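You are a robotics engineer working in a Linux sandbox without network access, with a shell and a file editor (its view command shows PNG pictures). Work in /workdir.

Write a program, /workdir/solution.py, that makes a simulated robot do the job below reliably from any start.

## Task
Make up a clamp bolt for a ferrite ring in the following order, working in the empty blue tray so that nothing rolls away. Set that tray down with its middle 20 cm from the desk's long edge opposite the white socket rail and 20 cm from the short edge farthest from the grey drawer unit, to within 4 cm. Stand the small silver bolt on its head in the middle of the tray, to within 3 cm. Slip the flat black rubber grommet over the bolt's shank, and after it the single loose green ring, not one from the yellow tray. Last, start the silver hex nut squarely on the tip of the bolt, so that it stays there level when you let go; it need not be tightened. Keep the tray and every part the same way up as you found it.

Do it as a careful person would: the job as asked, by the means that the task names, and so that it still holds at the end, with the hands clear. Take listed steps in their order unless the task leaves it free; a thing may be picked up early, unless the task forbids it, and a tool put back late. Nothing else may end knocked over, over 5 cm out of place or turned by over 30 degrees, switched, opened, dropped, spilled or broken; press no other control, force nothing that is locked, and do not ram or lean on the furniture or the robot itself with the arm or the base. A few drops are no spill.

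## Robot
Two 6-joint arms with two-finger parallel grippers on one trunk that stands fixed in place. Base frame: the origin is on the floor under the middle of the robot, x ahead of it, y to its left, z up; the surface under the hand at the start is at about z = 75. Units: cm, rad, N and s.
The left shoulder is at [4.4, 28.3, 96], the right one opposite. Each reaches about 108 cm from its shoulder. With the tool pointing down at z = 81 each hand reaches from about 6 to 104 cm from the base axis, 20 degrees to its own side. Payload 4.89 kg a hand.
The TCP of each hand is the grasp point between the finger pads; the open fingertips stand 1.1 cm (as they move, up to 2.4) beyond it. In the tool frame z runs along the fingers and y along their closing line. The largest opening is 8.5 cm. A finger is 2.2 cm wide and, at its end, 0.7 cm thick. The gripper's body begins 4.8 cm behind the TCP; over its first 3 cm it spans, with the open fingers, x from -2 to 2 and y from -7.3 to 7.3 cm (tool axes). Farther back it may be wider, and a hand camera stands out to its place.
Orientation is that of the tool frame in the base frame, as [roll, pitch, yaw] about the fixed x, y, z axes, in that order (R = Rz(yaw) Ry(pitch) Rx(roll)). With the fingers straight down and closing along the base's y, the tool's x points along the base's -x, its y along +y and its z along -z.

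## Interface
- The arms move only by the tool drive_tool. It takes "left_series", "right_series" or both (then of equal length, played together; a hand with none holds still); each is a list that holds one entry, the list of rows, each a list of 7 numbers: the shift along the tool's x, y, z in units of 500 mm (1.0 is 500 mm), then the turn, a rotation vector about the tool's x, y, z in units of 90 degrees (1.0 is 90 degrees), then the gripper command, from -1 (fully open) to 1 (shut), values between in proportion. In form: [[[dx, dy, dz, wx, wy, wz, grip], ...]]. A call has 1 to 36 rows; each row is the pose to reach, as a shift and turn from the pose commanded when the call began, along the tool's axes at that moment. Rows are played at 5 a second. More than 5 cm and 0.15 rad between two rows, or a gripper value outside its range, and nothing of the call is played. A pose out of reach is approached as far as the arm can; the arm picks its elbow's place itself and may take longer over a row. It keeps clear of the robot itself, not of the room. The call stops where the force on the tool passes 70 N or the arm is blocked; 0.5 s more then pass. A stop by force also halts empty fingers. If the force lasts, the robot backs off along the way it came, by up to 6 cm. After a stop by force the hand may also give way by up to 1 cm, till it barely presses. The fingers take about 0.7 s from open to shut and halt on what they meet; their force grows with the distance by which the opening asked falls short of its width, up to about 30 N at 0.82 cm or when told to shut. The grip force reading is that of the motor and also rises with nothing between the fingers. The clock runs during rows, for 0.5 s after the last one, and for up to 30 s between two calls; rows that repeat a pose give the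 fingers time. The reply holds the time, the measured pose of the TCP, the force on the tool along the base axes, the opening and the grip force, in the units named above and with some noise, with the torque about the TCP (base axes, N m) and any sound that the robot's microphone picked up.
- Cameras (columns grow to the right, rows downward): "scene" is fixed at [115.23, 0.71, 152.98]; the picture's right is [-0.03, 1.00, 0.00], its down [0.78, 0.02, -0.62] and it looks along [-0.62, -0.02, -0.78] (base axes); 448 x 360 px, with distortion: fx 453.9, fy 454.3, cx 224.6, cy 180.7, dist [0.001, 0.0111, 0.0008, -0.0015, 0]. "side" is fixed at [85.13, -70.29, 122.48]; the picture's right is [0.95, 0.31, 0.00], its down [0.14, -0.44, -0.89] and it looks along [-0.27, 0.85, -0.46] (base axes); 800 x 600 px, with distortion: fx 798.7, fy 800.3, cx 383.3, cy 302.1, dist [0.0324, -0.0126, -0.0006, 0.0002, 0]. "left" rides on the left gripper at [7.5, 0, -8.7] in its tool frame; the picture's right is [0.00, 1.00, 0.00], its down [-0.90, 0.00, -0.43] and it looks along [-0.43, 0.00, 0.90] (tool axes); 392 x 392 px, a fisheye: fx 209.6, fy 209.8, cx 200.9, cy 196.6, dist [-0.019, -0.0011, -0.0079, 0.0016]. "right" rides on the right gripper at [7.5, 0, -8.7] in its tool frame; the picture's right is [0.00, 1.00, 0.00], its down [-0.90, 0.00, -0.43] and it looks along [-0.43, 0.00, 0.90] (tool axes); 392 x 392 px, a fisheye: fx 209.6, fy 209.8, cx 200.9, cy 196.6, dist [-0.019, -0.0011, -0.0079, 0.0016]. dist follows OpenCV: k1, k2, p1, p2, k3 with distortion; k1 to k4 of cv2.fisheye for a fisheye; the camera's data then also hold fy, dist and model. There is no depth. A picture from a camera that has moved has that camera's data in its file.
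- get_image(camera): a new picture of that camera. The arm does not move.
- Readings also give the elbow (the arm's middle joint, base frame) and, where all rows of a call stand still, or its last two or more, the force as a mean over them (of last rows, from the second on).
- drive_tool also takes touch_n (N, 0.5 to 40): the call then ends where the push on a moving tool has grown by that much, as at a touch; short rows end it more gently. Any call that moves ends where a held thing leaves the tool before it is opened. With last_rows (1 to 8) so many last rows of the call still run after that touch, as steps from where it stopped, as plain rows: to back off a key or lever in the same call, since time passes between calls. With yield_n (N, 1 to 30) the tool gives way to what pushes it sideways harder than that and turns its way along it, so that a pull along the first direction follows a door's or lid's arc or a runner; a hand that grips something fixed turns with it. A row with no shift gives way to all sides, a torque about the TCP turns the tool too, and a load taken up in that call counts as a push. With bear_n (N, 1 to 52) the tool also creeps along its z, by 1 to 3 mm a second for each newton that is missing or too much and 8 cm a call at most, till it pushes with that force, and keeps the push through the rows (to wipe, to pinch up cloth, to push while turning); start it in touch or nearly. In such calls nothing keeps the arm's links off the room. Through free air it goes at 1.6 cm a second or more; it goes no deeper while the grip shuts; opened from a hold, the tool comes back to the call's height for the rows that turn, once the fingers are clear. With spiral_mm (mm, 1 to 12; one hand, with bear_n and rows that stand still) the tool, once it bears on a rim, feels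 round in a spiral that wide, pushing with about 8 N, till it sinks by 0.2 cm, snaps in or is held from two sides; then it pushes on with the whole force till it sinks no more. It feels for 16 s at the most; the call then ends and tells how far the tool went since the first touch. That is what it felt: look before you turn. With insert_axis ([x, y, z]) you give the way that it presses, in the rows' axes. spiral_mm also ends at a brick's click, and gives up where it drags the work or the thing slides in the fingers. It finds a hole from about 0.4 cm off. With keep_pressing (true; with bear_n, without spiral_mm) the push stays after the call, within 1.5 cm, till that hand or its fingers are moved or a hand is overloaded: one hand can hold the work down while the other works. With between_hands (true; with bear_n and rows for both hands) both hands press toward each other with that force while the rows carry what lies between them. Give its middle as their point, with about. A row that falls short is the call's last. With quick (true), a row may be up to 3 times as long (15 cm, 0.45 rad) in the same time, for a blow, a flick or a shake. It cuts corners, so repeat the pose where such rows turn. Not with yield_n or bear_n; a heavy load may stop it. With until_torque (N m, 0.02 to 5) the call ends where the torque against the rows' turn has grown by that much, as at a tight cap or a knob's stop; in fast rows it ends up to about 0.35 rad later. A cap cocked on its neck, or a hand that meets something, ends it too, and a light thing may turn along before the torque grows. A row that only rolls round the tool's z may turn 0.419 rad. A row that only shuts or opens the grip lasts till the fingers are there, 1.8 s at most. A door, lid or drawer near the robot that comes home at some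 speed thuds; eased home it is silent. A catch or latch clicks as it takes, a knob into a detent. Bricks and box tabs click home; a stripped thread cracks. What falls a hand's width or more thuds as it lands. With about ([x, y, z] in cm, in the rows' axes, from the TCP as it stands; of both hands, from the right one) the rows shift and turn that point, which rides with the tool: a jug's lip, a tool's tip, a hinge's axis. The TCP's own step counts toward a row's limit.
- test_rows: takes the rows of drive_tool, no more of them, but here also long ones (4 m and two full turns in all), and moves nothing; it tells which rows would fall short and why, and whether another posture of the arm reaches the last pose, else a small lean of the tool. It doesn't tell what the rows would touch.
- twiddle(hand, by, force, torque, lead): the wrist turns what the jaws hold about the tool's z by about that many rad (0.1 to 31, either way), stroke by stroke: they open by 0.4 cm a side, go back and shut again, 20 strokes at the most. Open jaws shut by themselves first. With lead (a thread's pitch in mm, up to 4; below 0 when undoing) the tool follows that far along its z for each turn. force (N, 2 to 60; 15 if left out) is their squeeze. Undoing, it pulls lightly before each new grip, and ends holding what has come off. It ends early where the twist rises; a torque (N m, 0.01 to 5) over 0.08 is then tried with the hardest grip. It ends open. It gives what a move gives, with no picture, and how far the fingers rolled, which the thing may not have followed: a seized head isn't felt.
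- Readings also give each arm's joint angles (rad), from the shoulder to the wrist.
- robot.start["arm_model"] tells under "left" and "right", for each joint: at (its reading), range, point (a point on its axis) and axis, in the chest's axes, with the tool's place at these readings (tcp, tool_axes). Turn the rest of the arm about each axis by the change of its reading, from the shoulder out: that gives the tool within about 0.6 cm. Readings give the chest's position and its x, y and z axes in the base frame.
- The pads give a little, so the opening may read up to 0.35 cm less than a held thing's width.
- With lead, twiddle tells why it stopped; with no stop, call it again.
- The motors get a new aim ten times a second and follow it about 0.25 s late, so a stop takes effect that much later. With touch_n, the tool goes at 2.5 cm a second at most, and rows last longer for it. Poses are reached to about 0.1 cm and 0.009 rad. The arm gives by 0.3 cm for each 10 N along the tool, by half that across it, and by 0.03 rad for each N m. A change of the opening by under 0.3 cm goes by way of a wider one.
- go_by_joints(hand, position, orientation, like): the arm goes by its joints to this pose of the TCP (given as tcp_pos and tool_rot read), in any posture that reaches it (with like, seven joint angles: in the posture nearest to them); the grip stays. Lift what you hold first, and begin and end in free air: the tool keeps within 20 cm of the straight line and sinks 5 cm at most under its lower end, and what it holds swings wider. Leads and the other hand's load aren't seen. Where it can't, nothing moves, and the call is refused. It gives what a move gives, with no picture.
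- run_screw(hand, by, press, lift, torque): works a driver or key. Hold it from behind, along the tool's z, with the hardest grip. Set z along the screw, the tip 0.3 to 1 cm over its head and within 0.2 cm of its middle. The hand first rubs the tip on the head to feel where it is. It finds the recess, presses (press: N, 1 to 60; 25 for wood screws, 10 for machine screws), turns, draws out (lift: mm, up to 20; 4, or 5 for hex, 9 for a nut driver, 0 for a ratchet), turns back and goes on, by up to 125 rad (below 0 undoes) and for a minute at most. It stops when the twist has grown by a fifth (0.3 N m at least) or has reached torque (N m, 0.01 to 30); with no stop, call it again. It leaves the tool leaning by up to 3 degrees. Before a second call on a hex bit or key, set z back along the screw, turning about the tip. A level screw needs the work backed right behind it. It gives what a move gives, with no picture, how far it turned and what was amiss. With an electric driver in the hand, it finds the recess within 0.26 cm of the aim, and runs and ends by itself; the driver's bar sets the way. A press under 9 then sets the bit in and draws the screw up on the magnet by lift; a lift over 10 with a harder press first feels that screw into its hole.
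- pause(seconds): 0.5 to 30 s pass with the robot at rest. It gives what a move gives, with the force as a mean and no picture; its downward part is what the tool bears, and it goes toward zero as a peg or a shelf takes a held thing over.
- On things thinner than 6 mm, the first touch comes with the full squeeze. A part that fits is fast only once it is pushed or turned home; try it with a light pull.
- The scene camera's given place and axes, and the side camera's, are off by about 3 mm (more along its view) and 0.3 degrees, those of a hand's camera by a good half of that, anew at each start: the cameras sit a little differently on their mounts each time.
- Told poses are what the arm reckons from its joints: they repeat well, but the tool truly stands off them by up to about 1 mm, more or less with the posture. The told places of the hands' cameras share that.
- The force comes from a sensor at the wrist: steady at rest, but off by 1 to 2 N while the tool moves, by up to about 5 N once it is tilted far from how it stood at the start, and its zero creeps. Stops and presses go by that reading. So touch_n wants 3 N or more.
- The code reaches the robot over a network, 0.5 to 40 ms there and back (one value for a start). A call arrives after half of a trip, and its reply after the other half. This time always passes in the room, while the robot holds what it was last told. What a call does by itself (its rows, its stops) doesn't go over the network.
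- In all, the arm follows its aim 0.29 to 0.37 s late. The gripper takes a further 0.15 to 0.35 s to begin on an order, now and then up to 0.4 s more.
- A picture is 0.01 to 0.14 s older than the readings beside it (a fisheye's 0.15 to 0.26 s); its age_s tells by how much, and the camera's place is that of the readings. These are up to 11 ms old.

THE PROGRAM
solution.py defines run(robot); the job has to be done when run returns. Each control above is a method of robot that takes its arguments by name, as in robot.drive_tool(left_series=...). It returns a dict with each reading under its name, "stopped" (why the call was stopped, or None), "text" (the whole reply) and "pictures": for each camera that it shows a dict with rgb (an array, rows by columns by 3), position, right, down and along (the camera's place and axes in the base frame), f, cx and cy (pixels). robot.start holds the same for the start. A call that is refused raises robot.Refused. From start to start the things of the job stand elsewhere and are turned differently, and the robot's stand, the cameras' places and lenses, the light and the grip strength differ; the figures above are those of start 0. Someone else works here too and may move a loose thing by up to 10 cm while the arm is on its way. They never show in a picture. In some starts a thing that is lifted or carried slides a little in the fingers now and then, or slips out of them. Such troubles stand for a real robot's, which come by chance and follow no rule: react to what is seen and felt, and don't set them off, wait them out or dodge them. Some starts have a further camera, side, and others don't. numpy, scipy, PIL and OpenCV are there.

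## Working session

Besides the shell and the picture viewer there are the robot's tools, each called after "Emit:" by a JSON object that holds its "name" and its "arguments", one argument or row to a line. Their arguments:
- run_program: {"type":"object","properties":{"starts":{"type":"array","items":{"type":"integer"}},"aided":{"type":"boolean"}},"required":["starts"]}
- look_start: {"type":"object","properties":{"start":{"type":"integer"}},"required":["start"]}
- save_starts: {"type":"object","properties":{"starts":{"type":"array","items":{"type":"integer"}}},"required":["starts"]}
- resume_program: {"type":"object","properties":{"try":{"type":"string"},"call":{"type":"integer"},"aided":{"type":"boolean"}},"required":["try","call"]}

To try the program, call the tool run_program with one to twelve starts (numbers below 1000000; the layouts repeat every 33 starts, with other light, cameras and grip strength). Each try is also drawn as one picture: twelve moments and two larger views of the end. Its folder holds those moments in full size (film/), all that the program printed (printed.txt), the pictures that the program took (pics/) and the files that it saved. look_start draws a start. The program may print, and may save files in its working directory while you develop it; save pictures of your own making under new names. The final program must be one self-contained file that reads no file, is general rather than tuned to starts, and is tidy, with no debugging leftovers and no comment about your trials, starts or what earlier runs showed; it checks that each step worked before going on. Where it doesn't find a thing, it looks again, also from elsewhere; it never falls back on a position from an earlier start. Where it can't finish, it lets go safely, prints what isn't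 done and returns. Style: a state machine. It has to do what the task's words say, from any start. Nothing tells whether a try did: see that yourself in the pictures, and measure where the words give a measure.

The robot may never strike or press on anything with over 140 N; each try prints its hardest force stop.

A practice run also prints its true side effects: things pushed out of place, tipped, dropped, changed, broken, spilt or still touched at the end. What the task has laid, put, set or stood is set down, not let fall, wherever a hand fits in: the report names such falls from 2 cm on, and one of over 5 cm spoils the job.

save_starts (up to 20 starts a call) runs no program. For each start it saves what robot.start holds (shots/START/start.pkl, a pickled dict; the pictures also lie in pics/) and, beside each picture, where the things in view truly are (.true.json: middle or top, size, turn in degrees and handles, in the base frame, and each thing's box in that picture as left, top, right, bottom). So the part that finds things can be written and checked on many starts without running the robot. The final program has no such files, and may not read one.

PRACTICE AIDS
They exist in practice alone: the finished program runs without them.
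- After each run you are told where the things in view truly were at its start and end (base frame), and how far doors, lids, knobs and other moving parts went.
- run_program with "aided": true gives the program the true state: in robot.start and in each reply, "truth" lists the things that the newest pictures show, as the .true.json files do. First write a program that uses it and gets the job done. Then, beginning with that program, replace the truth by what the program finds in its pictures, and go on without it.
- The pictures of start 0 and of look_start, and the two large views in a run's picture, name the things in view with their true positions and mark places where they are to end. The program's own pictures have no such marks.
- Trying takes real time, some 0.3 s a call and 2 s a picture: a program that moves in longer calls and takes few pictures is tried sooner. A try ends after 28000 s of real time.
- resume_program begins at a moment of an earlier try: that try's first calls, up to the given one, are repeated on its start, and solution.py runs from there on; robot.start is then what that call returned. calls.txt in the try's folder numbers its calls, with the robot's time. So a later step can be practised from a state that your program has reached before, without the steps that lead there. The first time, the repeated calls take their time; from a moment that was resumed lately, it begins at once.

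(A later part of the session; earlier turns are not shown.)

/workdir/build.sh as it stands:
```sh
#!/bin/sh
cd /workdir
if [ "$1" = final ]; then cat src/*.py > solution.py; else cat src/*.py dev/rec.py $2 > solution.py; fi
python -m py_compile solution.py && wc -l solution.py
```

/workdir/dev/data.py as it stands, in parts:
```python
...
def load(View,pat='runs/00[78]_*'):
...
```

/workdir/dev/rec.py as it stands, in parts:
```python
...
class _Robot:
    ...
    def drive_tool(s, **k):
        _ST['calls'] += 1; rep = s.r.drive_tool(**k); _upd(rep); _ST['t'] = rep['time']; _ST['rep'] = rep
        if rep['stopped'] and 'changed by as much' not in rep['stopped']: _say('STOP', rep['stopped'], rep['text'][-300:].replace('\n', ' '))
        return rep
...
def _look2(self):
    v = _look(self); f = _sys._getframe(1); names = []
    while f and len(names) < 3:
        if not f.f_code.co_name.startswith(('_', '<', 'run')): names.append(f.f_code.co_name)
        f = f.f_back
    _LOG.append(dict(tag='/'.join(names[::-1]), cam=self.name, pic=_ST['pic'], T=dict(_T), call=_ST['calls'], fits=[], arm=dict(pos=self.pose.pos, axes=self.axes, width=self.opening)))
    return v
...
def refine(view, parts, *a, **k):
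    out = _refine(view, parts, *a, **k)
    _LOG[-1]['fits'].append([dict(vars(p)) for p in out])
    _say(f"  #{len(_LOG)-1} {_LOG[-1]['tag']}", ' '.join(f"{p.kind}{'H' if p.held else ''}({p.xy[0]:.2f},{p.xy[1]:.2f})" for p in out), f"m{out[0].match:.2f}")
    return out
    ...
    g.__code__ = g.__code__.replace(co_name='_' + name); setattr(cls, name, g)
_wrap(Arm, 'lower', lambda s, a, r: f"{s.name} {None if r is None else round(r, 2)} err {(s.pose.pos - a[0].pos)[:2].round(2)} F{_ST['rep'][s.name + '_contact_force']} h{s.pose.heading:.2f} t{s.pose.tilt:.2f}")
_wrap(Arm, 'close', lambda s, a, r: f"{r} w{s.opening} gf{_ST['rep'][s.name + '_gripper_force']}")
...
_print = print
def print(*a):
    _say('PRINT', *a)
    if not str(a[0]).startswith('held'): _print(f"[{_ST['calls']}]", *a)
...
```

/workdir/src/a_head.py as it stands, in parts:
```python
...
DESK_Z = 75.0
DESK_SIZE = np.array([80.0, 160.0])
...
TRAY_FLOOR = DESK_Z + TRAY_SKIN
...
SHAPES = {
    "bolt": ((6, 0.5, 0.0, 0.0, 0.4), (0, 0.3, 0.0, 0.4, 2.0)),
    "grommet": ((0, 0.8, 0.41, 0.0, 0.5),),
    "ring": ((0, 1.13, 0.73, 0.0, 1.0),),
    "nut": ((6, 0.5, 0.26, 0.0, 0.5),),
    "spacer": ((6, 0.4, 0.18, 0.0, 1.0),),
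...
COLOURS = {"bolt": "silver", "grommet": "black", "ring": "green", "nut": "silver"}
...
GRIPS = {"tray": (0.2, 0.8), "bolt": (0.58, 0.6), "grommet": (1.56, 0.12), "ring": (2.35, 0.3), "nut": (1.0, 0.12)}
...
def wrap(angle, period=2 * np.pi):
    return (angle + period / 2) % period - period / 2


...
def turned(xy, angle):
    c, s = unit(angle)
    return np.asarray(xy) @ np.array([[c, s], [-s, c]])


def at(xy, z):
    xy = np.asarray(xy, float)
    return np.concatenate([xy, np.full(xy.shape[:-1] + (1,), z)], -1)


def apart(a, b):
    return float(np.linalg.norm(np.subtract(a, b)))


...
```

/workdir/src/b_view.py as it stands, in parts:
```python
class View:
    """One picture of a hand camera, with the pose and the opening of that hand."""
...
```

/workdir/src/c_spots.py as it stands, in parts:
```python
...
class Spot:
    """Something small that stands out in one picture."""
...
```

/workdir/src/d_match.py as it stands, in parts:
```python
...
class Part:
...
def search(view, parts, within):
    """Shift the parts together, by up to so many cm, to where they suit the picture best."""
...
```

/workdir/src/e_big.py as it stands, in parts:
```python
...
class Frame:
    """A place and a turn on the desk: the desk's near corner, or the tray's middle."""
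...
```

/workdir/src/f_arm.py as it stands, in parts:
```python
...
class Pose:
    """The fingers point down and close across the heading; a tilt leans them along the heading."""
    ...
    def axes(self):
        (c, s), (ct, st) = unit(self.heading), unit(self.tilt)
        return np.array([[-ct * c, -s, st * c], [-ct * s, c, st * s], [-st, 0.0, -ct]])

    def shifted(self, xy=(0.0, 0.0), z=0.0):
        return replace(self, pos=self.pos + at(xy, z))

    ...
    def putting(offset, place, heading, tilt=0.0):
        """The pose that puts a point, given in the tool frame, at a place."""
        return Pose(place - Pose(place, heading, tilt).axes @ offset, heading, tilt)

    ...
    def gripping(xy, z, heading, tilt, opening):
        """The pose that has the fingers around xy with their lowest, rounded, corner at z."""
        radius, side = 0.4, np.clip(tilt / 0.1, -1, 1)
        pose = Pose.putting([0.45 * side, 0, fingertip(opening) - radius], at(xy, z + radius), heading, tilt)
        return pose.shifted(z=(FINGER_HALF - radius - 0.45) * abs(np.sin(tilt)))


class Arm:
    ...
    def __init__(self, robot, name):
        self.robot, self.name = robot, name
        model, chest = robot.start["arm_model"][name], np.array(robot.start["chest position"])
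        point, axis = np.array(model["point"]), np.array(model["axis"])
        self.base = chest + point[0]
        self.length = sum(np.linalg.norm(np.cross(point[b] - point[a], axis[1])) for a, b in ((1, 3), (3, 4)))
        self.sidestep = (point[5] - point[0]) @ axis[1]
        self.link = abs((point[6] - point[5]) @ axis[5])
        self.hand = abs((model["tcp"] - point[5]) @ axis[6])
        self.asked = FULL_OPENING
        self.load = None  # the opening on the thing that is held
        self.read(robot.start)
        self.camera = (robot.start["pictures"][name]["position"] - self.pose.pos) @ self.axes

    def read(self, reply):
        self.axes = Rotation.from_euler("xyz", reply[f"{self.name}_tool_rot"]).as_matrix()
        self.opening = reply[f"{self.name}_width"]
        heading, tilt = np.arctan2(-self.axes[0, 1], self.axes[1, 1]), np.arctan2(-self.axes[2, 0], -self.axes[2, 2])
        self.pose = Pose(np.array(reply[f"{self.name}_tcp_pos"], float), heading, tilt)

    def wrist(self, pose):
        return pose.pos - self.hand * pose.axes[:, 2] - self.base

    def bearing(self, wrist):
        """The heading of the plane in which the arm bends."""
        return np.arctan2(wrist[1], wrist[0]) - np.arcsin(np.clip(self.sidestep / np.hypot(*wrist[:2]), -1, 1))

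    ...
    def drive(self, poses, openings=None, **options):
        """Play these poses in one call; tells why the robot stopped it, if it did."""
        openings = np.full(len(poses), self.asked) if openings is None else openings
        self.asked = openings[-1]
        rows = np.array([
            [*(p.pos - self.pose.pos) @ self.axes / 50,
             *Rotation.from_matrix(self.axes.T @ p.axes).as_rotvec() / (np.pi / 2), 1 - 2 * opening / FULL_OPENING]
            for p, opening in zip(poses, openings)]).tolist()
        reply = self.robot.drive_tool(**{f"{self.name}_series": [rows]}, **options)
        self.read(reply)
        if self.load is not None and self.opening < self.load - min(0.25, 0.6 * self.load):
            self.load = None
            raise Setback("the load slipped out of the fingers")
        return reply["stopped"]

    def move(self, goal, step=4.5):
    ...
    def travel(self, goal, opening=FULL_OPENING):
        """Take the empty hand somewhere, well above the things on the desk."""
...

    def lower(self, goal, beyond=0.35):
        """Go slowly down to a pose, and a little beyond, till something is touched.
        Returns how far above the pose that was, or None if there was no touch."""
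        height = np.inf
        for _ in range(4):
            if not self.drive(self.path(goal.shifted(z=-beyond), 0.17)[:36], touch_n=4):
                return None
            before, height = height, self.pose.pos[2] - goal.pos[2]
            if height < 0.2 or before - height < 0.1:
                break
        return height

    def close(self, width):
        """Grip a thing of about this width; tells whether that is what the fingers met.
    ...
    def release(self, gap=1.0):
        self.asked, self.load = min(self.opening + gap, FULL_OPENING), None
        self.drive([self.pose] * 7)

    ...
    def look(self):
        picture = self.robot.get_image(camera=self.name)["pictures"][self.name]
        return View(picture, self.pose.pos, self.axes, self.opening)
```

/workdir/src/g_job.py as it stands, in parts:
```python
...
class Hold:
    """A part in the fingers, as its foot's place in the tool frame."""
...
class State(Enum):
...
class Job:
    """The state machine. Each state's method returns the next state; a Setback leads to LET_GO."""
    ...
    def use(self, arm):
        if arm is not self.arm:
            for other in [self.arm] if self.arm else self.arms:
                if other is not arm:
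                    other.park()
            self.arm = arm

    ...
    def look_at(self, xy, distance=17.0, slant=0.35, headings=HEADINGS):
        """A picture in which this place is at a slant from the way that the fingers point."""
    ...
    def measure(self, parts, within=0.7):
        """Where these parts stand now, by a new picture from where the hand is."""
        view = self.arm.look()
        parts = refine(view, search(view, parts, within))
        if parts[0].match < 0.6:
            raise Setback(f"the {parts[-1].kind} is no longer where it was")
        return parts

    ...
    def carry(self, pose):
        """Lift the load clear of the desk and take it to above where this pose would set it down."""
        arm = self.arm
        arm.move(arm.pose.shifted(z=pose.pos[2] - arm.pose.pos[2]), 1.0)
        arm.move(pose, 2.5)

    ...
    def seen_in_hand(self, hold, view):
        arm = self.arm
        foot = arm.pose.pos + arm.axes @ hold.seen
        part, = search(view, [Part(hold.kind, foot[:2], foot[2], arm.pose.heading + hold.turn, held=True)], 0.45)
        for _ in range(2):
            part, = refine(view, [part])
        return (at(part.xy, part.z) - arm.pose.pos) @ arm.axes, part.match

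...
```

```bash
cd /workdir && cat runs/012_start0/printed.txt runs/012_start12/printed.txt runs/012_start30/printed.txt; cat dev/arm0.py; ls shots | head -3; python - <<'E'
import json,glob
f=sorted(glob.glob('shots/0/pics/*.true.json'))
for x in f[:4]:
    d=json.load(open(x))
    for t in (d if isinstance(d,list) else d.get('things',d)):
        if any(k in t['name'] for k in ('grommet','bolt','nut','ferrite ring')): print(x[-20:],t)
E
```

```text
[81] ADD_GROMMET: the grommet is no longer where it was
offset [-0.03 -0.    2.53] seen [-0.08 -0.03  2.54] gripped [-0.13 -0.15  2.54] 1.6 1
bias [ 0.052 -0.095]
moved None | (0, 0) now [-0.17 -0.1 ] touch None [[5, 1], [1, 0], [2, -4]] [-1.  1.] 1 0
moved [-0.06 -0.01] | (0.07, 0) now [-0.18 -0.08] touch 1.64 [[-4, 1], [-3, 0], [3, -6]] [-0.  4.] 0 1
moved [-0.03  0.04] | (-0.07, 0) now [-0.17 -0.1 ] touch None [[-5, 3], [4, -3], [-2, 8]] [-1. -3.] 1 0
moved [-0.01  0.02] | (0, 0.07) now [-0.18 -0.07] touch 1.64 [[-1, 4], [0, -1], [-2, 2]] [-1. -2.] 1 1
moved [ 0.01 -0.03] | (0, -0.07) now [-0.15 -0.08] touch 1.65 [[2, 4], [3, 5], [-3, -2]] [-6. -5.] 1 1
moved [-0.06 -0.  ] | (0, 0) now [-0.15 -0.09] touch 1.63 [[4, 1], [3, 1], [1, -3]] [-4.  1.] 0 1
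moved [-0.01 -0.04] | (0.14, 0) now [-0.16 -0.12] touch 1.66 [[0, 0], [2, 1], [4, -2]] [ 1. -3.] 1 1
moved [-0.05  0.03] | (-0.14, 0) now [-0.16 -0.09] touch 1.62 [[-3, -2], [-3, -3], [3, 6]] [-1.  6.] 1 1
moved [-0.02  0.  ] | (0, 0.14) now [-0.14 -0.09] touch 1.64 [[-4, -3], [0, -3], [0, -1]] [-0.  7.] 1 1
moved [0.02 0.05] | (0, -0.14) now [-0.15 -0.08] touch 1.64 [[7, 3], [1, -4], [-8, 3]] [-5.  0.] 1 1
moved [-0.04  0.02] | (0, 0) now [-0.15 -0.09] touch 1.62 [[2, -3], [3, -3], [-3, 5]] [-8.  6.] 1 1
[209] Not done: grommet, ring, nut
calls 209 pics 54 cpu 10
offset [ 0.07 -0.    2.55] seen [0.05 0.02 2.54] gripped [0.12 0.17 2.54] 1.56 1
bias [0.176 0.206]
moved None | (0, 0) now [0.08 0.22] touch 1.61 [[4, 0], [-5, -6], [-1, 4]] [1. 8.] 0 0
moved [0.04 0.01] | (0.07, 0) now [0.12 0.23] touch 1.62 [[-1, 2], [-1, 3], [9, -1]] [ 2. -1.] 1 0
moved [-0.04 -0.01] | (-0.07, 0) now [0.12 0.21] touch 1.61 [[5, -5], [-7, -2], [0, 0]] [-1.  3.] 1 0
moved [0.01 0.01] | (0, 0.07) now [0.13 0.23] touch 1.62 [[1, 2], [2, 1], [-7, 6]] [-3.  3.] 1 1
moved [-0.03  0.01] | (0, -0.07) now [0.11 0.2 ] touch 1.59 [[-2, -6], [2, 5], [-2, -5]] [-5.  2.] 1 1
moved [-0.01  0.02] | (0, 0) now [0.09 0.21] touch 1.62 [[2, -1], [2, -2], [-7, 2]] [1. 5.] 0 0
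moved [ 0.01 -0.  ] | (0.14, 0) now [0.08 0.21] touch 1.63 [[1, 1], [0, -1], [1, 2]] [1. 6.] 0 2
moved [-0.02  0.03] | (-0.14, 0) now [0.09 0.22] touch 1.61 [[-4, -5], [0, 5], [-3, 7]] [-5.  0.] 1 2
moved [-0.04  0.03] | (0, 0.14) now [0.12 0.19] touch 1.6 [[-8, -4], [6, 0], [-3, 6]] [-1.  2.] 1 1
moved [-0.03  0.07] | (0, -0.14) now [0.11 0.22] touch 1.6 [[1, -5], [-1, 4], [-2, 5]] [-2.  4.] 1 0
moved [ 0.02 -0.02] | (0, 0) now [0.12 0.21] touch 1.61 [[2, 6], [-7, -2], [7, 5]] [-3.  4.] 1 1
[201] Not done: grommet, ring, nut
calls 201 pics 53 cpu 11
[36] SET_TRAY: the fingers did not get down astride the tray's wall
offset [0.04 0.   2.56] seen [0.05 0.05 2.49] gripped [ 0.04 -0.02  2.49] 1.6 1
bias [ 0.088 -0.04 ]
moved None | (0, 0) now [ 0.02 -0.02] touch 1.56 [[0, -4], [2, 5], [-2, -2]] [-4.  0.] 1 1
moved [-0.03 -0.02] | (0.07, 0) now [ 0.03 -0.04] touch 1.58 [[-4, 4], [1, 3], [2, -1]] [-5. -0.] 0 0
moved [-0.03 -0.01] | (-0.07, 0) now [ 0.04 -0.03] touch 1.58 [[-4, -1], [-4, -2], [7, 8]] [-3.  2.] 0 2
moved [-0.06  0.02] | (0, 0.07) now [-0.02 -0.01] touch 1.59 [[5, 5], [-8, -1], [3, 1]] [-0.  0.] 1 1
moved [-0.01  0.01] | (0, -0.07) now [ 0.02 -0.01] touch None [[2, 0], [-6, 0], [2, -3]] [1. 1.] 0 0
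moved [-0.02 -0.01] | (0, 0) now [ 0.01 -0.  ] touch 1.58 [[-2, 4], [-1, -4], [7, 5]] [-2.  2.] 1 1
moved [-0.05 -0.04] | (0.14, 0) now [ 0.01 -0.04] touch 1.58 [[4, -3], [3, -2], [-7, -1]] [-3. -2.] 0 1
moved [0.02 0.03] | (-0.14, 0) now [-0.01 -0.01] touch 1.6 [[-1, 3], [-5, -7], [0, 3]] [1. 3.] 1 0
moved [ 0.02 -0.04] | (0, 0.14) now [ 0.01 -0.04] touch 1.58 [[-8, -8], [-2, 3], [0, 4]] [2. 4.] 1 1
moved [-0.04 -0.01] | (0, -0.14) now [ 0.   -0.03] touch 1.57 [[-2, 0], [0, -1], [-2, -2]] [-2.  3.] 1 1
moved [-0.01  0.04] | (0, 0) now [ 0.   -0.03] touch None [[-2, -9], [0, 1], [3, 1]] [-3.  3.] 1 0
[198] Not done: grommet, ring, nut
calls 198 pics 51 cpu 10
import numpy as np, cv2, pickle, time
from scipy.spatial.transform import Rotation
UP=np.array([0.,0.,1.])
CAMERA=np.array([7.5,0,-8.7])
def wrap(a,period=2*np.pi): return (a+period/2)%period-period/2
def tool_axes(heading,tilt):
    return Rotation.from_euler('yz',[-tilt,heading]).as_matrix()@np.diag([-1.,1.,-1.])
class Arm:
    def __init__(s,robot,name):
        s.robot=robot; s.name=name; s.grip=-1.
        m=robot.start['arm_model'][name]; pt=np.array(m['point'])+robot.start['chest position']; tcp=np.array(m['tcp'])+robot.start['chest position']
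        s.base=pt[0]; s.side=np.sign(s.base[1]); n=np.array(m['axis'][1])
        s.upper=np.linalg.norm(np.cross(pt[3]-pt[1],n)); s.fore=np.linalg.norm(np.cross(pt[4]-pt[3],n))
        a5=np.array(m['axis'][5]); z=np.array(m['tool_axes'])[2] if False else np.array(m['axis'][6])
        s.offset=(pt[5]-pt[0])@n; s.link=abs((pt[6]-pt[5])@a5); s.hand=abs((tcp-pt[5])@z)
        s.read(robot.start)
    def read(s,rep):
        s.rep=rep
        s.pos=np.array(rep[s.name+'_tcp_pos'],float); s.axes=Rotation.from_euler('xyz',rep[s.name+'_tool_rot']).as_matrix()
        s.width=rep[s.name+'_width']
        h=np.arctan2(-s.axes[0,1],s.axes[1,1]); s.tilt=np.arctan2(-s.axes[2,0],-s.axes[2,2])
        b=s.joints(s.pos,s.axes)[0]; s.heading=b+wrap(h-b)
    def joints(s,pos,axes):
        w=pos-s.hand*axes[:,2]-s.base; r=np.hypot(*w[:2])
        b=np.arctan2(w[1],w[0])-np.arcsin(np.clip(s.offset/r,-1,1))
        n=np.array([-np.sin(b),np.cos(b),0]); a=np.cross(axes[:,2],n); a/=np.linalg.norm(a)
        d=np.linalg.norm(w-s.link*a-s.offset*n)
        return b,d/(s.upper+s.fore),np.arctan2(axes[:,1]@a,-axes[:,0]@a)
    def reaches(s,pos,heading,tilt):
        b,d,roll=s.joints(np.array(pos,float),tool_axes(heading,tilt))
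        return .3<d<.975 and abs(roll)<2.85
    def move(s,pos=None,heading=None,tilt=None,width=None,step=4.5,hold=1,**kw):
        pos=s.pos if pos is None else np.array(pos,float); tilt=s.tilt if tilt is None else tilt
        heading=s.heading if heading is None else heading
        b=s.joints(pos,tool_axes(heading,tilt))[0]; heading=b+wrap(heading-b)
        if width is not None: s.grip=float(np.clip(1-2*width/8.5,-1,1))
        n=int(max(1,np.ceil(np.linalg.norm(pos-s.pos)/step),np.ceil(np.hypot(heading-s.heading,tilt-s.tilt)/.14)))
        if n>34:
            s.move((pos+s.pos)/2,(heading+s.heading)/2,(tilt+s.tilt)/2,step=step,hold=0); return s.move(pos,heading,tilt,step=step,hold=hold,**kw)
        rows=[]
        for k in np.minimum(np.arange(1,n+1+hold)/n,1):
            R=tool_axes(s.heading+k*(heading-s.heading),s.tilt+k*(tilt-s.tilt))
            rows.append([*(s.axes.T@(pos-s.pos)*k/50),*(Rotation.from_matrix(s.axes.T@R).as_rotvec()/(np.pi/2)),s.grip])
        rep=s.robot.drive_tool(**{s.name+'_series':[np.array(rows).tolist()]},**kw); s.read(rep)
        e=np.linalg.norm(s.pos-pos)
        if e>0.3 or rep['stopped']: print('MOVE',s.name,np.round(pos,1),round(heading,2),round(tilt,2),'err',round(e,2),rep['text'].split('chest axes')[1][60:])
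        return e
LOG=[]
def snap(robot,cam,tag,arm=None):
    rep=robot.get_image(camera=cam)
    LOG.append(dict(tag=tag,cam=cam,pic=rep['pictures'][cam],truth=rep.get('truth'),arm=None if arm is None else dict(pos=arm.pos,axes=arm.axes,width=arm.width,heading=arm.heading,tilt=arm.tilt)))
    return rep
def dump(name='log.pkl'): pickle.dump(LOG,open(name,'wb'))
def view_pose(arm,P,dist,lean0=0.45):
    P=np.array(P,float); b=arm.joints(P+2*UP,tool_axes(0,0))[0]
    for lean in np.arange(lean0,1.1,.05):
        t=max(0,lean-.5); R=tool_axes(b,t)
        cam=P+dist*np.array([-np.sin(lean)*np.cos(b),-np.sin(lean)*np.sin(b),np.cos(lean)])
        pos=cam-R@CAMERA
        if arm.reaches(pos,b,t): return pos,b,t
0
1
10
s/000_left.true.json {'name': 'M6 bolt', 'centre': [85.6, 3.4, 76.0], 'size': [1.1, 1.0, 2.0], 'yaw': 61.0, 'tilt': 0, 'foot_top_z': [75.0, 77.0]}
s/000_left.true.json {'name': 'rubber grommet', 'centre': [68.4, 4.8, 75.2], 'size': [1.6, 1.6, 0.5], 'yaw': -36.0, 'tilt': 0, 'foot_top_z': [75.0, 75.5], 'box': [114, 175, 122, 184]}
s/000_left.true.json {'name': 'green ferrite ring', 'centre': [82.4, -0.3, 75.5], 'size': [2.3, 2.3, 1.0], 'yaw': -39.0, 'tilt': 0, 'foot_top_z': [75.0, 76.0]}
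s/000_left.true.json {'name': 'M6 nut', 'centre': [84.6, -18.5, 75.2], 'size': [1.1, 1.0, 0.5], 'yaw': 61.0, 'tilt': 0, 'foot_top_z': [75.0, 75.5]}
/000_right.true.json {'name': 'M6 bolt', 'centre': [85.6, 3.4, 76.0], 'size': [1.1, 1.0, 2.0], 'yaw': 61.0, 'tilt': 0, 'foot_top_z': [75.0, 77.0]}
/000_right.true.json {'name': 'rubber grommet', 'centre': [68.4, 4.8, 75.2], 'size': [1.6, 1.6, 0.5], 'yaw': -36.0, 'tilt': 0, 'foot_top_z': [75.0, 75.5], 'box': [331, 194, 338, 202]}
/000_right.true.json {'name': 'green ferrite ring', 'centre': [82.4, -0.3, 75.5], 'size': [2.3, 2.3, 1.0], 'yaw': -39.0, 'tilt': 0, 'foot_top_z': [75.0, 76.0]}
/000_right.true.json {'name': 'M6 nut', 'centre': [84.6, -18.5, 75.2], 'size': [1.1, 1.0, 0.5], 'yaw': 61.0, 'tilt': 0, 'foot_top_z': [75.0, 75.5]}
/000_scene.true.json {'name': 'M6 bolt', 'centre': [85.6, 3.4, 76.0], 'size': [1.1, 1.0, 2.0], 'yaw': 61.0, 'tilt': 0, 'foot_top_z': [75.0, 77.0], 'box': [241, 323, 247, 331]}
/000_scene.true.json {'name': 'rubber grommet', 'centre': [68.4, 4.8, 75.2], 'size': [1.6, 1.6, 0.5], 'yaw': -36.0, 'tilt': 0, 'foot_top_z': [75.0, 75.5], 'box': [247, 239, 255, 247]}
/000_scene.true.json {'name': 'green ferrite ring', 'centre': [82.4, -0.3, 75.5], 'size': [2.3, 2.3, 1.0], 'yaw': -39.0, 'tilt': 0, 'foot_top_z': [75.0, 76.0], 'box': [216, 302, 230, 318]}
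/000_scene.true.json {'name': 'M6 nut', 'centre': [84.6, -18.5, 75.2], 'size': [1.1, 1.0, 0.5], 'yaw': 61.0, 'tilt': 0, 'foot_top_z': [75.0, 75.5], 'box': [117, 317, 123, 324]}
s/000_side.true.json {'name': 'M6 bolt', 'centre': [85.6, 3.4, 76.0], 'size': [1.1, 1.0, 2.0], 'yaw': 61.0, 'tilt': 0, 'foot_top_z': [75.0, 77.0], 'box': [602, 383, 612, 404]}
s/000_side.true.json {'name': 'rubber grommet', 'centre': [68.4, 4.8, 75.2], 'size': [1.6, 1.6, 0.5], 'yaw': -36.0, 'tilt': 0, 'foot_top_z': [75.0, 75.5], 'box': [443, 361, 458, 371]}
s/000_side.true.json {'name': 'green ferrite ring', 'centre': [82.4, -0.3, 75.5], 'size': [2.3, 2.3, 1.0], 'yaw': -39.0, 'tilt': 0, 'foot_top_z': [75.0, 76.0], 'box': [560, 401, 586, 423]}
s/000_side.true.json {'name': 'M6 nut', 'centre': [84.6, -18.5, 75.2], 'size': [1.1, 1.0, 0.5], 'yaw': 61.0, 'tilt': 0, 'foot_top_z': [75.0, 75.5], 'box': [570, 535, 584, 550]}
```

```bash
cd /workdir && tail -30 runs/012_start0/calls.txt | cut -c1-260
```

```text
180 314.3 s drive_tool
181 316.0 s drive_tool
182 316.0 s get_image
183 317.6 s drive_tool
184 319.2 s drive_tool
185 320.7 s drive_tool
186 322.2 s drive_tool
187 323.6 s drive_tool
188 323.6 s get_image
189 325.3 s drive_tool
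190 327.0 s drive_tool
191 327.0 s get_image
192 328.6 s drive_tool
193 330.1 s drive_tool
194 331.7 s drive_tool
195 333.4 s drive_tool
196 334.6 s drive_tool
197 334.6 s get_image
198 336.4 s drive_tool
199 338.1 s drive_tool
200 338.1 s get_image
201 339.7 s drive_tool
202 341.2 s drive_tool
203 342.8 s drive_tool
204 344.4 s drive_tool
205 345.7 s drive_tool
206 345.7 s get_image
207 347.4 s drive_tool
208 349.1 s drive_tool
209 353.4 s drive_tool
```

```bash
cd /workdir && cat > dev/x3.py <<'E'
def _run(robot):
    job=Job(robot); arm=job.arms[0]; job.use(arm)
    arm.travel(Pose(np.array([65.,-5.,88.]),0.8),1.6)
    cmd=np.zeros(3); p0=arm.pose.pos.copy(); R0=arm.axes.copy()
    def go(d,n=1,hold=3,**k):
        nonlocal cmd
        d=np.array(d,float); cmd=cmd+d
        rows=[[*(d*min((i+1)/n,1)/50),0,0,0,1-2*1.6/8.5] for i in range(n+hold)]
        rep=robot.drive_tool(right_series=[rows],**k); arm.read(rep)
        e=(arm.pose.pos-p0)@R0-cmd; r=Rotation.from_matrix(R0.T@arm.axes).as_rotvec()
        return '%s/%s'%(np.round(100*e).astype(int).tolist(),np.round(1000*r[:2]).astype(int).tolist())
    _print('still',[go([0,0,0]) for _ in range(5)])
    for k in range(3): _print('z',[go([0,0,z]) for z in (-1.2,.3,.3,.3,.3)])
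    for k in range(3): _print('z slow',[go([0,0,-1.2]),go([0,0,.6],4),go([0,0,.6],4,touch_n=4)])
    _print('x',[go([.05,0,0]) for _ in range(8)])
    _print('y',[go([0,.05,0]) for _ in range(8)])
    for k in range(4): _print('diag',[go([-.5,-.5,-1]),go([.5,.5,.5],2),go([0,0,.5],3)])
    rep=robot.pause(seconds=1); _print(rep['text'])
    _print([robot.pause(seconds=1)['right_torque'] for _ in range(6)])
    _print([robot.pause(seconds=1)['right_contact_force'] for _ in range(6)])
E
./build.sh dev dev/x3.py
```

```text
1004 solution.py
```

Emit:
{"name": "run_program", "arguments": {
  "starts": [0],
  "aided": true
}}

```text
start 0: the program ran to its end; ended at 118 s after 72 calls; force stops 0; side effects: none; picture: runs/013_start0/film.png
truly, at the start (base frame, cm): blue board tray middle [76.2, 15.3, 76.1], turned -121.0 degrees; desk top top [120.2, 21.2, 75.0], turned -135.0 degrees; M6 bolt middle [85.6, 3.4, 76.0], turned 61.0 degrees; blue board tray top [76.2, 15.3, 75.2], turned -121.0 degrees; rubber grommet middle [68.4, 4.8, 75.2], turned -36.0 degrees; green ferrite ring middle [82.4, -0.3, 75.5], turned -39.0 degrees; M6 nut middle [84.6, -18.5, 75.2], turned 61.0 degrees; green plug middle [83.6, -35.4, 75.3], turned -98.0 degrees; brass spacer middle [84.8, -8.6, 75.5], turned -135.0 degrees; transformer wire middle [85.6, -39.5, 75.3]; transformer wire middle [85.9, -39.5, 75.3]; driver dust cap middle [88.3, -37.3, 75.8], turned -43.0 degrees; gate transformer board middle [83.8, -44.4, 76.4], turned 40.0 degrees; driver board middle [90.8, -35.0, 76.0], turned 47.0 degrees; power bridge board middle [95.4, -40.6, 77.8], turned 45.0 degrees
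truly, at the end (base frame, cm): blue board tray middle [76.2, 15.3, 76.1], turned -121.0 degrees; desk top top [120.2, 21.2, 75.0], turned -135.0 degrees; M6 bolt middle [85.6, 3.4, 76.0], turned 61.0 degrees; blue board tray top [76.2, 15.3, 75.2], turned -121.0 degrees; rubber grommet middle [68.4, 4.8, 75.2], turned -36.0 degrees; green ferrite ring middle [82.4, -0.3, 75.5], turned -39.0 degrees; M6 nut middle [84.6, -18.5, 75.2], turned 61.0 degrees; brass spacer middle [84.8, -8.6, 75.5], turned -135.0 degrees; supply lead plug middle [98.0, 3.1, 75.3], turned -135.0 degrees; green plug middle [83.6, -35.4, 75.3], turned -98.0 degrees; driver board middle [90.8, -35.0, 76.0], turned 47.0 degrees; driver power lead middle [99.9, -23.3, 75.2]; number 4 gate lead middle [99.9, -23.5, 75.2]; driver dust cap middle [88.3, -37.3, 75.8], turned -43.0 degrees; transformer wire middle [85.6, -39.5, 75.3]; transformer wire middle [85.9, -39.5, 75.3]
still ['[1, 0, 0]/[0, 0]', '[1, -1, 0]/[0, 0]', '[1, -1, 0]/[0, 0]', '[1, 0, 0]/[0, 0]', '[1, 0, 0]/[0, 0]']
z ['[1, -2, -2]/[0, 0]', '[1, -2, 0]/[0, 0]', '[-5, 6, -2]/[0, 0]', '[-5, 6, -2]/[0, 0]', '[-6, 8, -1]/[0, 0]']
z ['[-4, 5, 1]/[0, 0]', '[-4, 5, 2]/[0, 0]', '[-4, 5, 1]/[0, 0]', '[-6, 6, 3]/[0, 0]', '[-6, 5, 3]/[0, 0]']
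z ['[-3, 4, 4]/[0, 0]', '[-4, 5, 5]/[0, 0]', '[-4, 5, 5]/[0, 0]', '[-3, 4, 2]/[0, 0]', '[-4, 4, 2]/[0, 0]']
z slow ['[-2, 4, 1]/[0, 0]', '[-4, 3, 3]/[0, 0]', '[-2, 3, -2]/[0, 0]']
z slow ['[-3, 4, -3]/[0, 0]', '[-3, 3, 4]/[0, 0]', '[-4, 3, 0]/[0, 0]']
z slow ['[-5, 3, 1]/[0, 0]', '[-5, 2, -1]/[0, 0]', '[-5, 1, 1]/[0, 0]']
x ['[-10, 1, 1]/[0, 0]', '[-4, 3, 1]/[0, 0]', '[-10, 2, 1]/[0, 0]', '[-2, 2, 2]/[0, 0]', '[-7, 2, 2]/[0, 0]', '[-12, 2, 2]/[0, 0]', '[0, 3, 4]/[0, 0]', '[-5, 3, 4]/[0, 0]']
y ['[-5, -2, 4]/[0, 0]', '[-5, 2, 0]/[0, 0]', '[-5, -3, 0]/[0, 0]', '[-5, 0, 0]/[0, 0]', '[-5, -5, 0]/[0, 0]', '[-2, 5, 3]/[0, 0]', '[-2, 0, 3]/[0, 0]', '[-2, -5, 3]/[0, 0]']
diag ['[1, 2, 0]/[0, 0]', '[-2, 1, -6]/[0, 0]', '[-6, 4, -2]/[0, 0]']
diag ['[-5, 1, 2]/[0, 0]', '[-2, 4, 2]/[0, 0]', '[-2, 2, -1]/[0, 0]']
diag ['[-5, 2, -2]/[0, 0]', '[-1, 3, 3]/[0, 0]', '[-2, 4, -1]/[0, 0]']
diag ['[-6, -1, 0]/[0, 0]', '[-6, -2, 1]/[0, 0]', '[-7, -1, -3]/[0, 0]']
time: 99.4
left_tcp_pos: [45.0, 52.45, 97.98]
left_tool_rot: [-3.141, -0.003, -3.14]
left_contact_force: [0.3, 0.6, -0.2]
left_mean force: [-0.01, 0.61, -0.29]
left_torque: [-0.07, 0.05, 0.0]
left_width: 8.52
left_gripper_force: 0.1
left_joint angles: [-0.599, -0.185, 0.0, 2.164, 1.977, 1.573, -0.599]
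left_elbow: [-0.0, 37.0, 137.78]
right_tcp_pos: [64.48, -5.04, 88.05]
right_tool_rot: [-3.138, 0.0, -2.342]
right_contact_force: [-0.3, 0.1, 0.0]
right_mean force: [-0.5, 0.15, 0.06]
right_torque: [0.01, -0.06, 0.02]
right_width: 1.6
right_gripper_force: 0.1
right_joint angles: [0.37, 0.588, 0.0, 1.492, 2.082, 1.574, -0.431]
right_elbow: [27.81, -32.8, 131.29]
chest position: [-0.01, 0.01, 96.0]
chest axes: [[1.0, 0.0, 0.0], [0.0, 1.0, 0.0], [0.0, 0.0, 1.0]]
[[0.01, -0.12, 0.0], [-0.03, -0.07, 0.0], [0.01, -0.08, 0.0], [-0.04, -0.08, 0.0], [-0.05, -0.09, 0.01], [-0.01, -0.06, 0.01]]
[[-0.2, 0.7, -0.4], [-0.1, 0.4, -0.4], [-0.2, 0.4, -0.5], [-0.1, 0.4, -0.2], [-0.4, 0.3, -0.7], [-0.3, 0.5, -0.2]]
calls 59 pics 0 cpu 0
```

```bash
cd /workdir
python - <<'E'
import re
s=open('src/f_arm.py').read()
s=s.replace('''        self.read(robot.start)
        self.camera = (robot.start["pictures"][name]["position"] - self.pose.pos) @ self.axes

    def read(self, reply):
        self.axes = Rotation.from_euler("xyz", reply[f"{self.name}_tool_rot"]).as_matrix()
        self.opening = reply[f"{self.name}_width"]
        heading, tilt = np.arctan2(-self.axes[0, 1], self.axes[1, 1]), np.arctan2(-self.axes[2, 0], -self.axes[2, 2])
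        self.pose = Pose(np.array(reply[f"{self.name}_tcp_pos"], float), heading, tilt)
''','''        self.read(robot.start)
        self.camera = self.in_hand(robot.start["pictures"][name]["position"])

    def read(self, reply, aim=None):
        """The arm scatters about its aim. Rows count from that aim, so pose follows the readings only in part."""
        self.tcp = np.array(reply[f"{self.name}_tcp_pos"], float)
        self.axes = Rotation.from_euler("xyz", reply[f"{self.name}_tool_rot"]).as_matrix()
        self.opening = reply[f"{self.name}_width"]
        heading, tilt = np.arctan2(-self.axes[0, 1], self.axes[1, 1]), np.arctan2(-self.axes[2, 0], -self.axes[2, 2])
        on_aim = aim is not None and not reply["stopped"] and apart(aim, self.tcp) < 0.2
        self.pose = Pose(aim + 0.3 * (self.tcp - aim) if on_aim else self.tcp, heading, tilt)

    def in_hand(self, point):
        return (point - self.tcp) @ self.axes
''')
s=s.replace("        self.read(reply)\n","        self.read(reply, poses[-1].pos)\n")
s=s.replace("before, height = height, self.pose.pos[2] - goal.pos[2]","before, height = height, self.tcp[2] - goal.pos[2]")
s=s.replace("return View(picture, self.pose.pos, self.axes, self.opening)","return View(picture, self.tcp, self.axes, self.opening)")
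s=s.replace('''    def lower(self, goal''','''    def settle(self, goal, within=0.025):
        """Come down to a pose again and again till the hand stands right on it."""
        for _ in range(10):
            self.move(goal)
            if apart(self.tcp[:2], goal.pos[:2]) < within:
                return
            self.move(goal.shifted(z=0.4))
        self.move(goal)

    def lower(self, goal''')
open('src/f_arm.py','w').write(s)
s=open('dev/rec.py').read()
s=s.replace("pos=self.pose.pos, axes","pos=self.tcp, axes").replace("(s.pose.pos - a[0].pos)","(s.tcp - a[0].pos)")
open('dev/rec.py','w').write(s)
E
cat > dev/quick.py <<'E'
def _quick_desk(self):
    import pickle
    d=[t for t in self.arms[0].robot.start['truth'] if t['name']=='desk top'][0]
    c=np.array(d.get('top',d.get('centre'))[:2]); yaw=np.radians(-45)
    self.corner=Frame(c-turned(DESK_SIZE/2,yaw),yaw)
    self.spots=[Spot(np.array(_T[k]['centre'][:2]),COLOURS[k],3.) for k in COLOURS if k in _T]
    self.tray_leads=[(160,np.array(_T['tray']['centre'][:2]))]
    return State.SET_TRAY
Job.find_desk=_quick_desk
E
cat > dev/x4.py <<'E'
exec(open('/workdir/dev/quick.py').read())
def _r(v): return np.round(100*np.array(v)).astype(int).tolist()
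def _centre(arm,xy,z,h,kind):
    width,height=GRIPS[kind]; opening=2*SHAPES[kind][0][1]+1.0
    p=Pose.gripping(xy,z+height,h,0,width); arm.asked=opening
    arm.move(p.shifted(z=2.4)); arm.move(p.shifted(z=.4),.5); arm.move(p,.5); ok=arm.close(width)
    return arm.tcp[:2]+arm.axes[:2,2]*2.2, arm.axes[:2,1].copy(), arm.opening
def _mount(self, kind):
    arm=self.arm; b=self.stack[0]
    h0=arm.bearing(arm.wrist(Pose(at(b.xy,80),0)))
    H=wrap(self.tray.yaw-h0,np.pi/2)+h0
    def views(part,z):
        out=[]
        for h in H+np.pi/2*np.array([-1,0,1,2 if H<h0-.4 else -2 if H>h0+.4 else 0]):
            arm.asked=5.; arm.move(Pose.gripping(part.xy,z,h,0,1)); p,=self.measure([part]); out.append((p,arm.axes.copy()))
        return out
    def double(part,keep):
        p1,n1,w1=_centre(arm,part.xy,part.z,H+np.pi/2,part.kind); arm.release(); arm.move(arm.pose.shifted(z=2.4),1)
        xy=part.xy+n1*((p1-part.xy)@n1)
        p2,n2,w2=_centre(arm,xy,part.z,H,part.kind)
        xy=np.linalg.solve([n1,n2],[p1@n1,p2@n2])
        if not keep: arm.release(); arm.move(arm.pose.shifted(z=2.4),1)
        _print(part.kind,'mech',xy.round(2),w1,w2,_T[part.kind]['centre'],_T[part.kind]['tilt'],_T[part.kind]['yaw'],round(np.degrees(H)))
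        return xy
    arm.travel(Pose.gripping(b.xy,TRAY_FLOOR+4.4,H,0,1))
    bxy=double(b,False); b=replace(b,xy=bxy)
    vs=views(b,TRAY_FLOOR+4.5)
    _print('bolt vision-mech (tool)',[_r((at(p.xy-bxy,0)@R)[:2]) for p,R in vs],'mean(base)',_r(np.mean([p.xy-bxy for p,R in vs[0:3:2]],0)),[round(p.match,2) for p,R in vs])
    ref=vs[1][0].xy
    for _ in range(2): v=self.look_at(_T[kind]['centre'][:2]); assert self.arm is arm
    g=refine(v,search(v,[Part(kind,np.array(_T[kind]['centre'][:2]))],.5))[0]
    arm.travel(Pose.gripping(g.xy,DESK_Z+3.4,H,0,1),5.); arm.look(); g,=self.measure([replace(g,xy=np.array(_T[kind]['centre'][:2]))])
    gxy=double(g,True); off=arm.in_hand(at(gxy,DESK_Z)); hold=Hold(kind,off,off,0.)
    arm.move(arm.pose.shifted(z=0.5), 1.0)
    now,m=self.seen_in_hand(hold,arm.look()); _print('offset',_r(off),'held-mech',_r(now-off),round(m,2))
    front=Pose.putting(off,at(bxy,TRAY_FLOOR+4.4),H); self.carry(front)
    def remeasure():
        v=arm.look(); p=refine(v,search(v,[b],.8))[0]; now,m=self.seen_in_hand(hold,v)
        _print('   bolt-mech',_r((at(p.xy-bxy,0)@arm.axes)[:2]),round(p.match,2),'held-mech',_r(now-off)[:2],round(m,2)); return p.xy
    ref=remeasure(); cur=bxy
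    for d in [(0,0),(.3,0),(-.3,0),(0,.3),(0,-.3),(0,0),(0,0)]:
        pose=Pose.putting(off,at(cur,TRAY_FLOOR+.45),H)
        arm.settle(pose.shifted(z=1.9)); e0=_r(((arm.tcp-pose.pos)@arm.axes)[:2])
        t=arm.lower(pose,0); e1=_r(((arm.tcp-pose.pos)@arm.axes)[:2]); e2=None
        if t is None and any(d):
            arm.move(pose.shifted(arm.axes[:2,:2]@d),.1); e2=_r(((arm.tcp-pose.pos)@arm.axes)[:2]); arm.look(); e2=(e2,_T['bolt']['tilt']); arm.move(pose.shifted(arm.axes[:2,:2]@d*.7),.1)
        _print(d,'touch',None if t is None else round(t,2),e0,e1,e2)
        arm.move(arm.pose.shifted(z=2.2),.3); arm.move(Pose.putting(off,at(cur,TRAY_FLOOR+4.4),H),1)
        cur=bxy+remeasure()-ref
    return State.GIVE_UP
Job.mount=_mount
E
./build.sh dev dev/x4.py
```

```text
1050 solution.py
```

Emit:
{"name": "run_program", "arguments": {
  "starts": [12,0],
  "aided": true
}}

```text
start 12: the program ran to its end; ended at 161 s after 67 calls; force stops 0; side effects: none; picture: runs/014_start12/film.png
truly, at the start (base frame, cm): blue board tray middle [70.9, 21.4, 76.1], turned 161.0 degrees; desk top top [113.1, 21.2, 75.0], turned -135.0 degrees; M6 bolt middle [81.0, 9.1, 76.0], turned -59.0 degrees; blue board tray top [70.9, 21.4, 75.2], turned 161.0 degrees; rubber grommet middle [89.7, -11.5, 75.2], turned -88.0 degrees; green ferrite ring middle [75.3, 8.1, 75.5], turned 139.0 degrees; M6 nut middle [75.6, -20.4, 75.2], turned 137.0 degrees; green plug middle [76.5, -35.4, 75.3], turned -98.0 degrees; transformer wire middle [78.5, -39.5, 75.3]; transformer wire middle [78.8, -39.5, 75.3]; gate transformer board middle [76.8, -44.4, 76.4], turned 40.0 degrees; driver board middle [83.8, -35.0, 76.0], turned 47.0 degrees; blue plug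 middle [76.2, -48.8, 76.0], turned -131.0 degrees; brass spacer middle [81.3, -4.9, 75.5], turned -135.0 degrees; 4A gate lead plug middle [88.0, -31.8, 75.3], turned -155.0 degrees; power bridge board middle [88.3, -40.6, 77.8], turned 45.0 degrees
truly, at the end (base frame, cm): blue board tray middle [56.5, -7.0, 76.1], turned 141.0 degrees; desk top top [113.1, 21.2, 75.0], turned -135.0 degrees; M6 bolt middle [56.5, -7.1, 76.2], turned -95.0 degrees; blue board tray top [56.5, -7.0, 75.2], turned 141.0 degrees; rubber grommet middle [89.7, -11.5, 75.2], turned -88.0 degrees; green ferrite ring middle [75.3, 8.1, 75.5], turned 139.0 degrees; M6 nut middle [75.6, -20.4, 75.2], turned 137.0 degrees; driver power lead middle [92.9, -23.3, 75.2]; number 4 gate lead middle [92.8, -23.5, 75.2]; number 2 gate lead middle [93.6, -24.2, 75.3]; number 3 gate lead middle [94.3, -24.2, 75.3]; brass spacer middle [81.3, -4.9, 75.5], turned -135.0 degrees; number 1 gate lead middle [94.9, -24.1, 75.2]; red plug middle [98.5, -22.5, 75.3], turned 77.0 degrees; 2B gate lead plug middle [100.3, -23.3, 75.3], turned -127.0 degrees; 4B gate lead plug middle [102.1, -22.2, 75.3], turned -98.0 degrees
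truly, parts that move: pulse rate knob turns from 0 (shut) to 270 (open) degrees: 0 at the start, 0 to 0 on the way, 0 at the end; bench supply voltage knob turns from 0 (shut) to 270 (open) degrees: 0 at the start, 0 to 0 on the way, 0 at the end; bench supply current limit knob turns from 0 (shut) to 270 (open) degrees: 135 at the start, 135 to 135 on the way, 135 at the end; bench supply power button slides from 0 (shut) to 2 (open) mm: -0 at the start, -0 to -0 on the way, -0 at the end
bolt mech [56.54 -7.09] 0.6 0.6 [56.5, -7.1, 76.2] 0 -95.0 -39
bolt vision-mech (tool) [[-11, -17], [-12, -10], [-27, -12], [-10, -8]] mean(base) [3, 7] [0.93, 0.9, 0.92, 0.94]
Traceback (most recent call last):
  File "solution.py", line 995, in run
    try: _run(_Robot(robot))
         ~~~~^^^^^^^^^^^^^^^
  File "solution.py", line 941, in run
    Job(robot).run()
    ~~~~~~~~~~~~~~^^
  File "solution.py", line 646, in run
    state = handlers[state]()
  File "solution.py", line 633, in <lambda>
    State.ADD_GROMMET: lambda: self.mount("grommet"),
                               ~~~~~~~~~~^^^^^^^^^^^
  File "solution.py", line 1029, in _mount
    for _ in range(2): v=self.look_at(_T[kind]['centre'][:2]); assert self.arm is arm
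                                                                      ^^^^^^^^^^^^^^^
AssertionError

calls 67 pics 14 cpu 3

start 0: the program ran to its end; ended at 335 s after 158 calls; force stops 0; side effects: none; picture: runs/014_start0/film.png
truly, at the start (base frame, cm): blue board tray middle [76.2, 15.3, 76.1], turned -121.0 degrees; desk top top [120.2, 21.2, 75.0], turned -135.0 degrees; M6 bolt middle [85.6, 3.4, 76.0], turned 61.0 degrees; blue board tray top [76.2, 15.3, 75.2], turned -121.0 degrees; rubber grommet middle [68.4, 4.8, 75.2], turned -36.0 degrees; green ferrite ring middle [82.4, -0.3, 75.5], turned -39.0 degrees; M6 nut middle [84.6, -18.5, 75.2], turned 61.0 degrees; green plug middle [83.6, -35.4, 75.3], turned -98.0 degrees; brass spacer middle [84.8, -8.6, 75.5], turned -135.0 degrees; transformer wire middle [85.6, -39.5, 75.3]; transformer wire middle [85.9, -39.5, 75.3]; driver dust cap middle [88.3, -37.3, 75.8], turned -43.0 degrees; gate transformer board middle [83.8, -44.4, 76.4], turned 40.0 degrees; driver board middle [90.8, -35.0, 76.0], turned 47.0 degrees; power bridge board middle [95.4, -40.6, 77.8], turned 45.0 degrees
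truly, at the end (base frame, cm): blue board tray middle [63.7, -4.9, 76.1], turned 180.0 degrees; M6 bolt middle [63.5, -5.2, 76.2], turned 131.0 degrees; blue board tray top [63.7, -4.9, 75.2], turned 180.0 degrees; rubber grommet middle [62.6, -2.1, 75.5], turned -52.0 degrees; green ferrite ring middle [82.4, -0.3, 75.5], turned -39.0 degrees; M6 nut middle [84.6, -18.5, 75.2], turned 61.0 degrees; blue plug middle [83.3, -48.8, 76.0], turned -131.0 degrees; yellow plug middle [83.4, -48.9, 75.3], turned 48.0 degrees
truly, parts that move: bench supply voltage knob turns from 0 (shut) to 270 (open) degrees: 0 at the start, 0 to 0 on the way, 0 at the end
bolt mech [63.6  -5.18] 0.59 0.59 [63.6, -5.2, 76.2] 0 131.0 0
bolt vision-mech (tool) [[9, -7], [6, -15], [11, -7], [17, -18]] mean(base) [0, -1] [0.94, 0.94, 0.92, 0.94]
grommet mech [68.48  4.64] 1.6 1.56 [68.5, 4.7, 75.3] 1 -41.0 0
offset [1, 0, 258] held-mech [1, -13, 0] 0.95
   bolt-mech [4, -13] 0.94 held-mech [-7, -10] 0.98
(0, 0) touch None [1, 1] [1, -1] None
   bolt-mech [6, -16] 0.94 held-mech [-8, -14] 0.98
(0.3, 0) touch None [-1, 0] [-2, 1] ([27, -3], 0)
   bolt-mech [27, -16] 0.93 held-mech [-9, -8] 0.99
(-0.3, 0) touch None [-1, 0] [-2, -4] ([-27, -5], 0)
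   bolt-mech [9, -17] 0.93 held-mech [-8, -11] 0.95
(0, 0.3) touch None [0, 3] [-6, 1] ([-3, 31], 0)
   bolt-mech [12, 2] 0.95 held-mech [-1, -15] 0.97
(0, -0.3) touch None [1, -2] [-2, -2] ([-1, -26], 0)
   bolt-mech [10, -18] 0.94 held-mech [-4, -13] 0.98
(0, 0) touch None [-2, -1] [-4, 0] None
   bolt-mech [11, -18] 0.94 held-mech [-4, -13] 0.98
(0, 0) touch None [2, 1] [0, -4] None
   bolt-mech [12, -18] 0.95 held-mech [-3, -11] 0.98
[158] Not done: grommet, ring, nut
calls 158 pics 28 cpu 4
```

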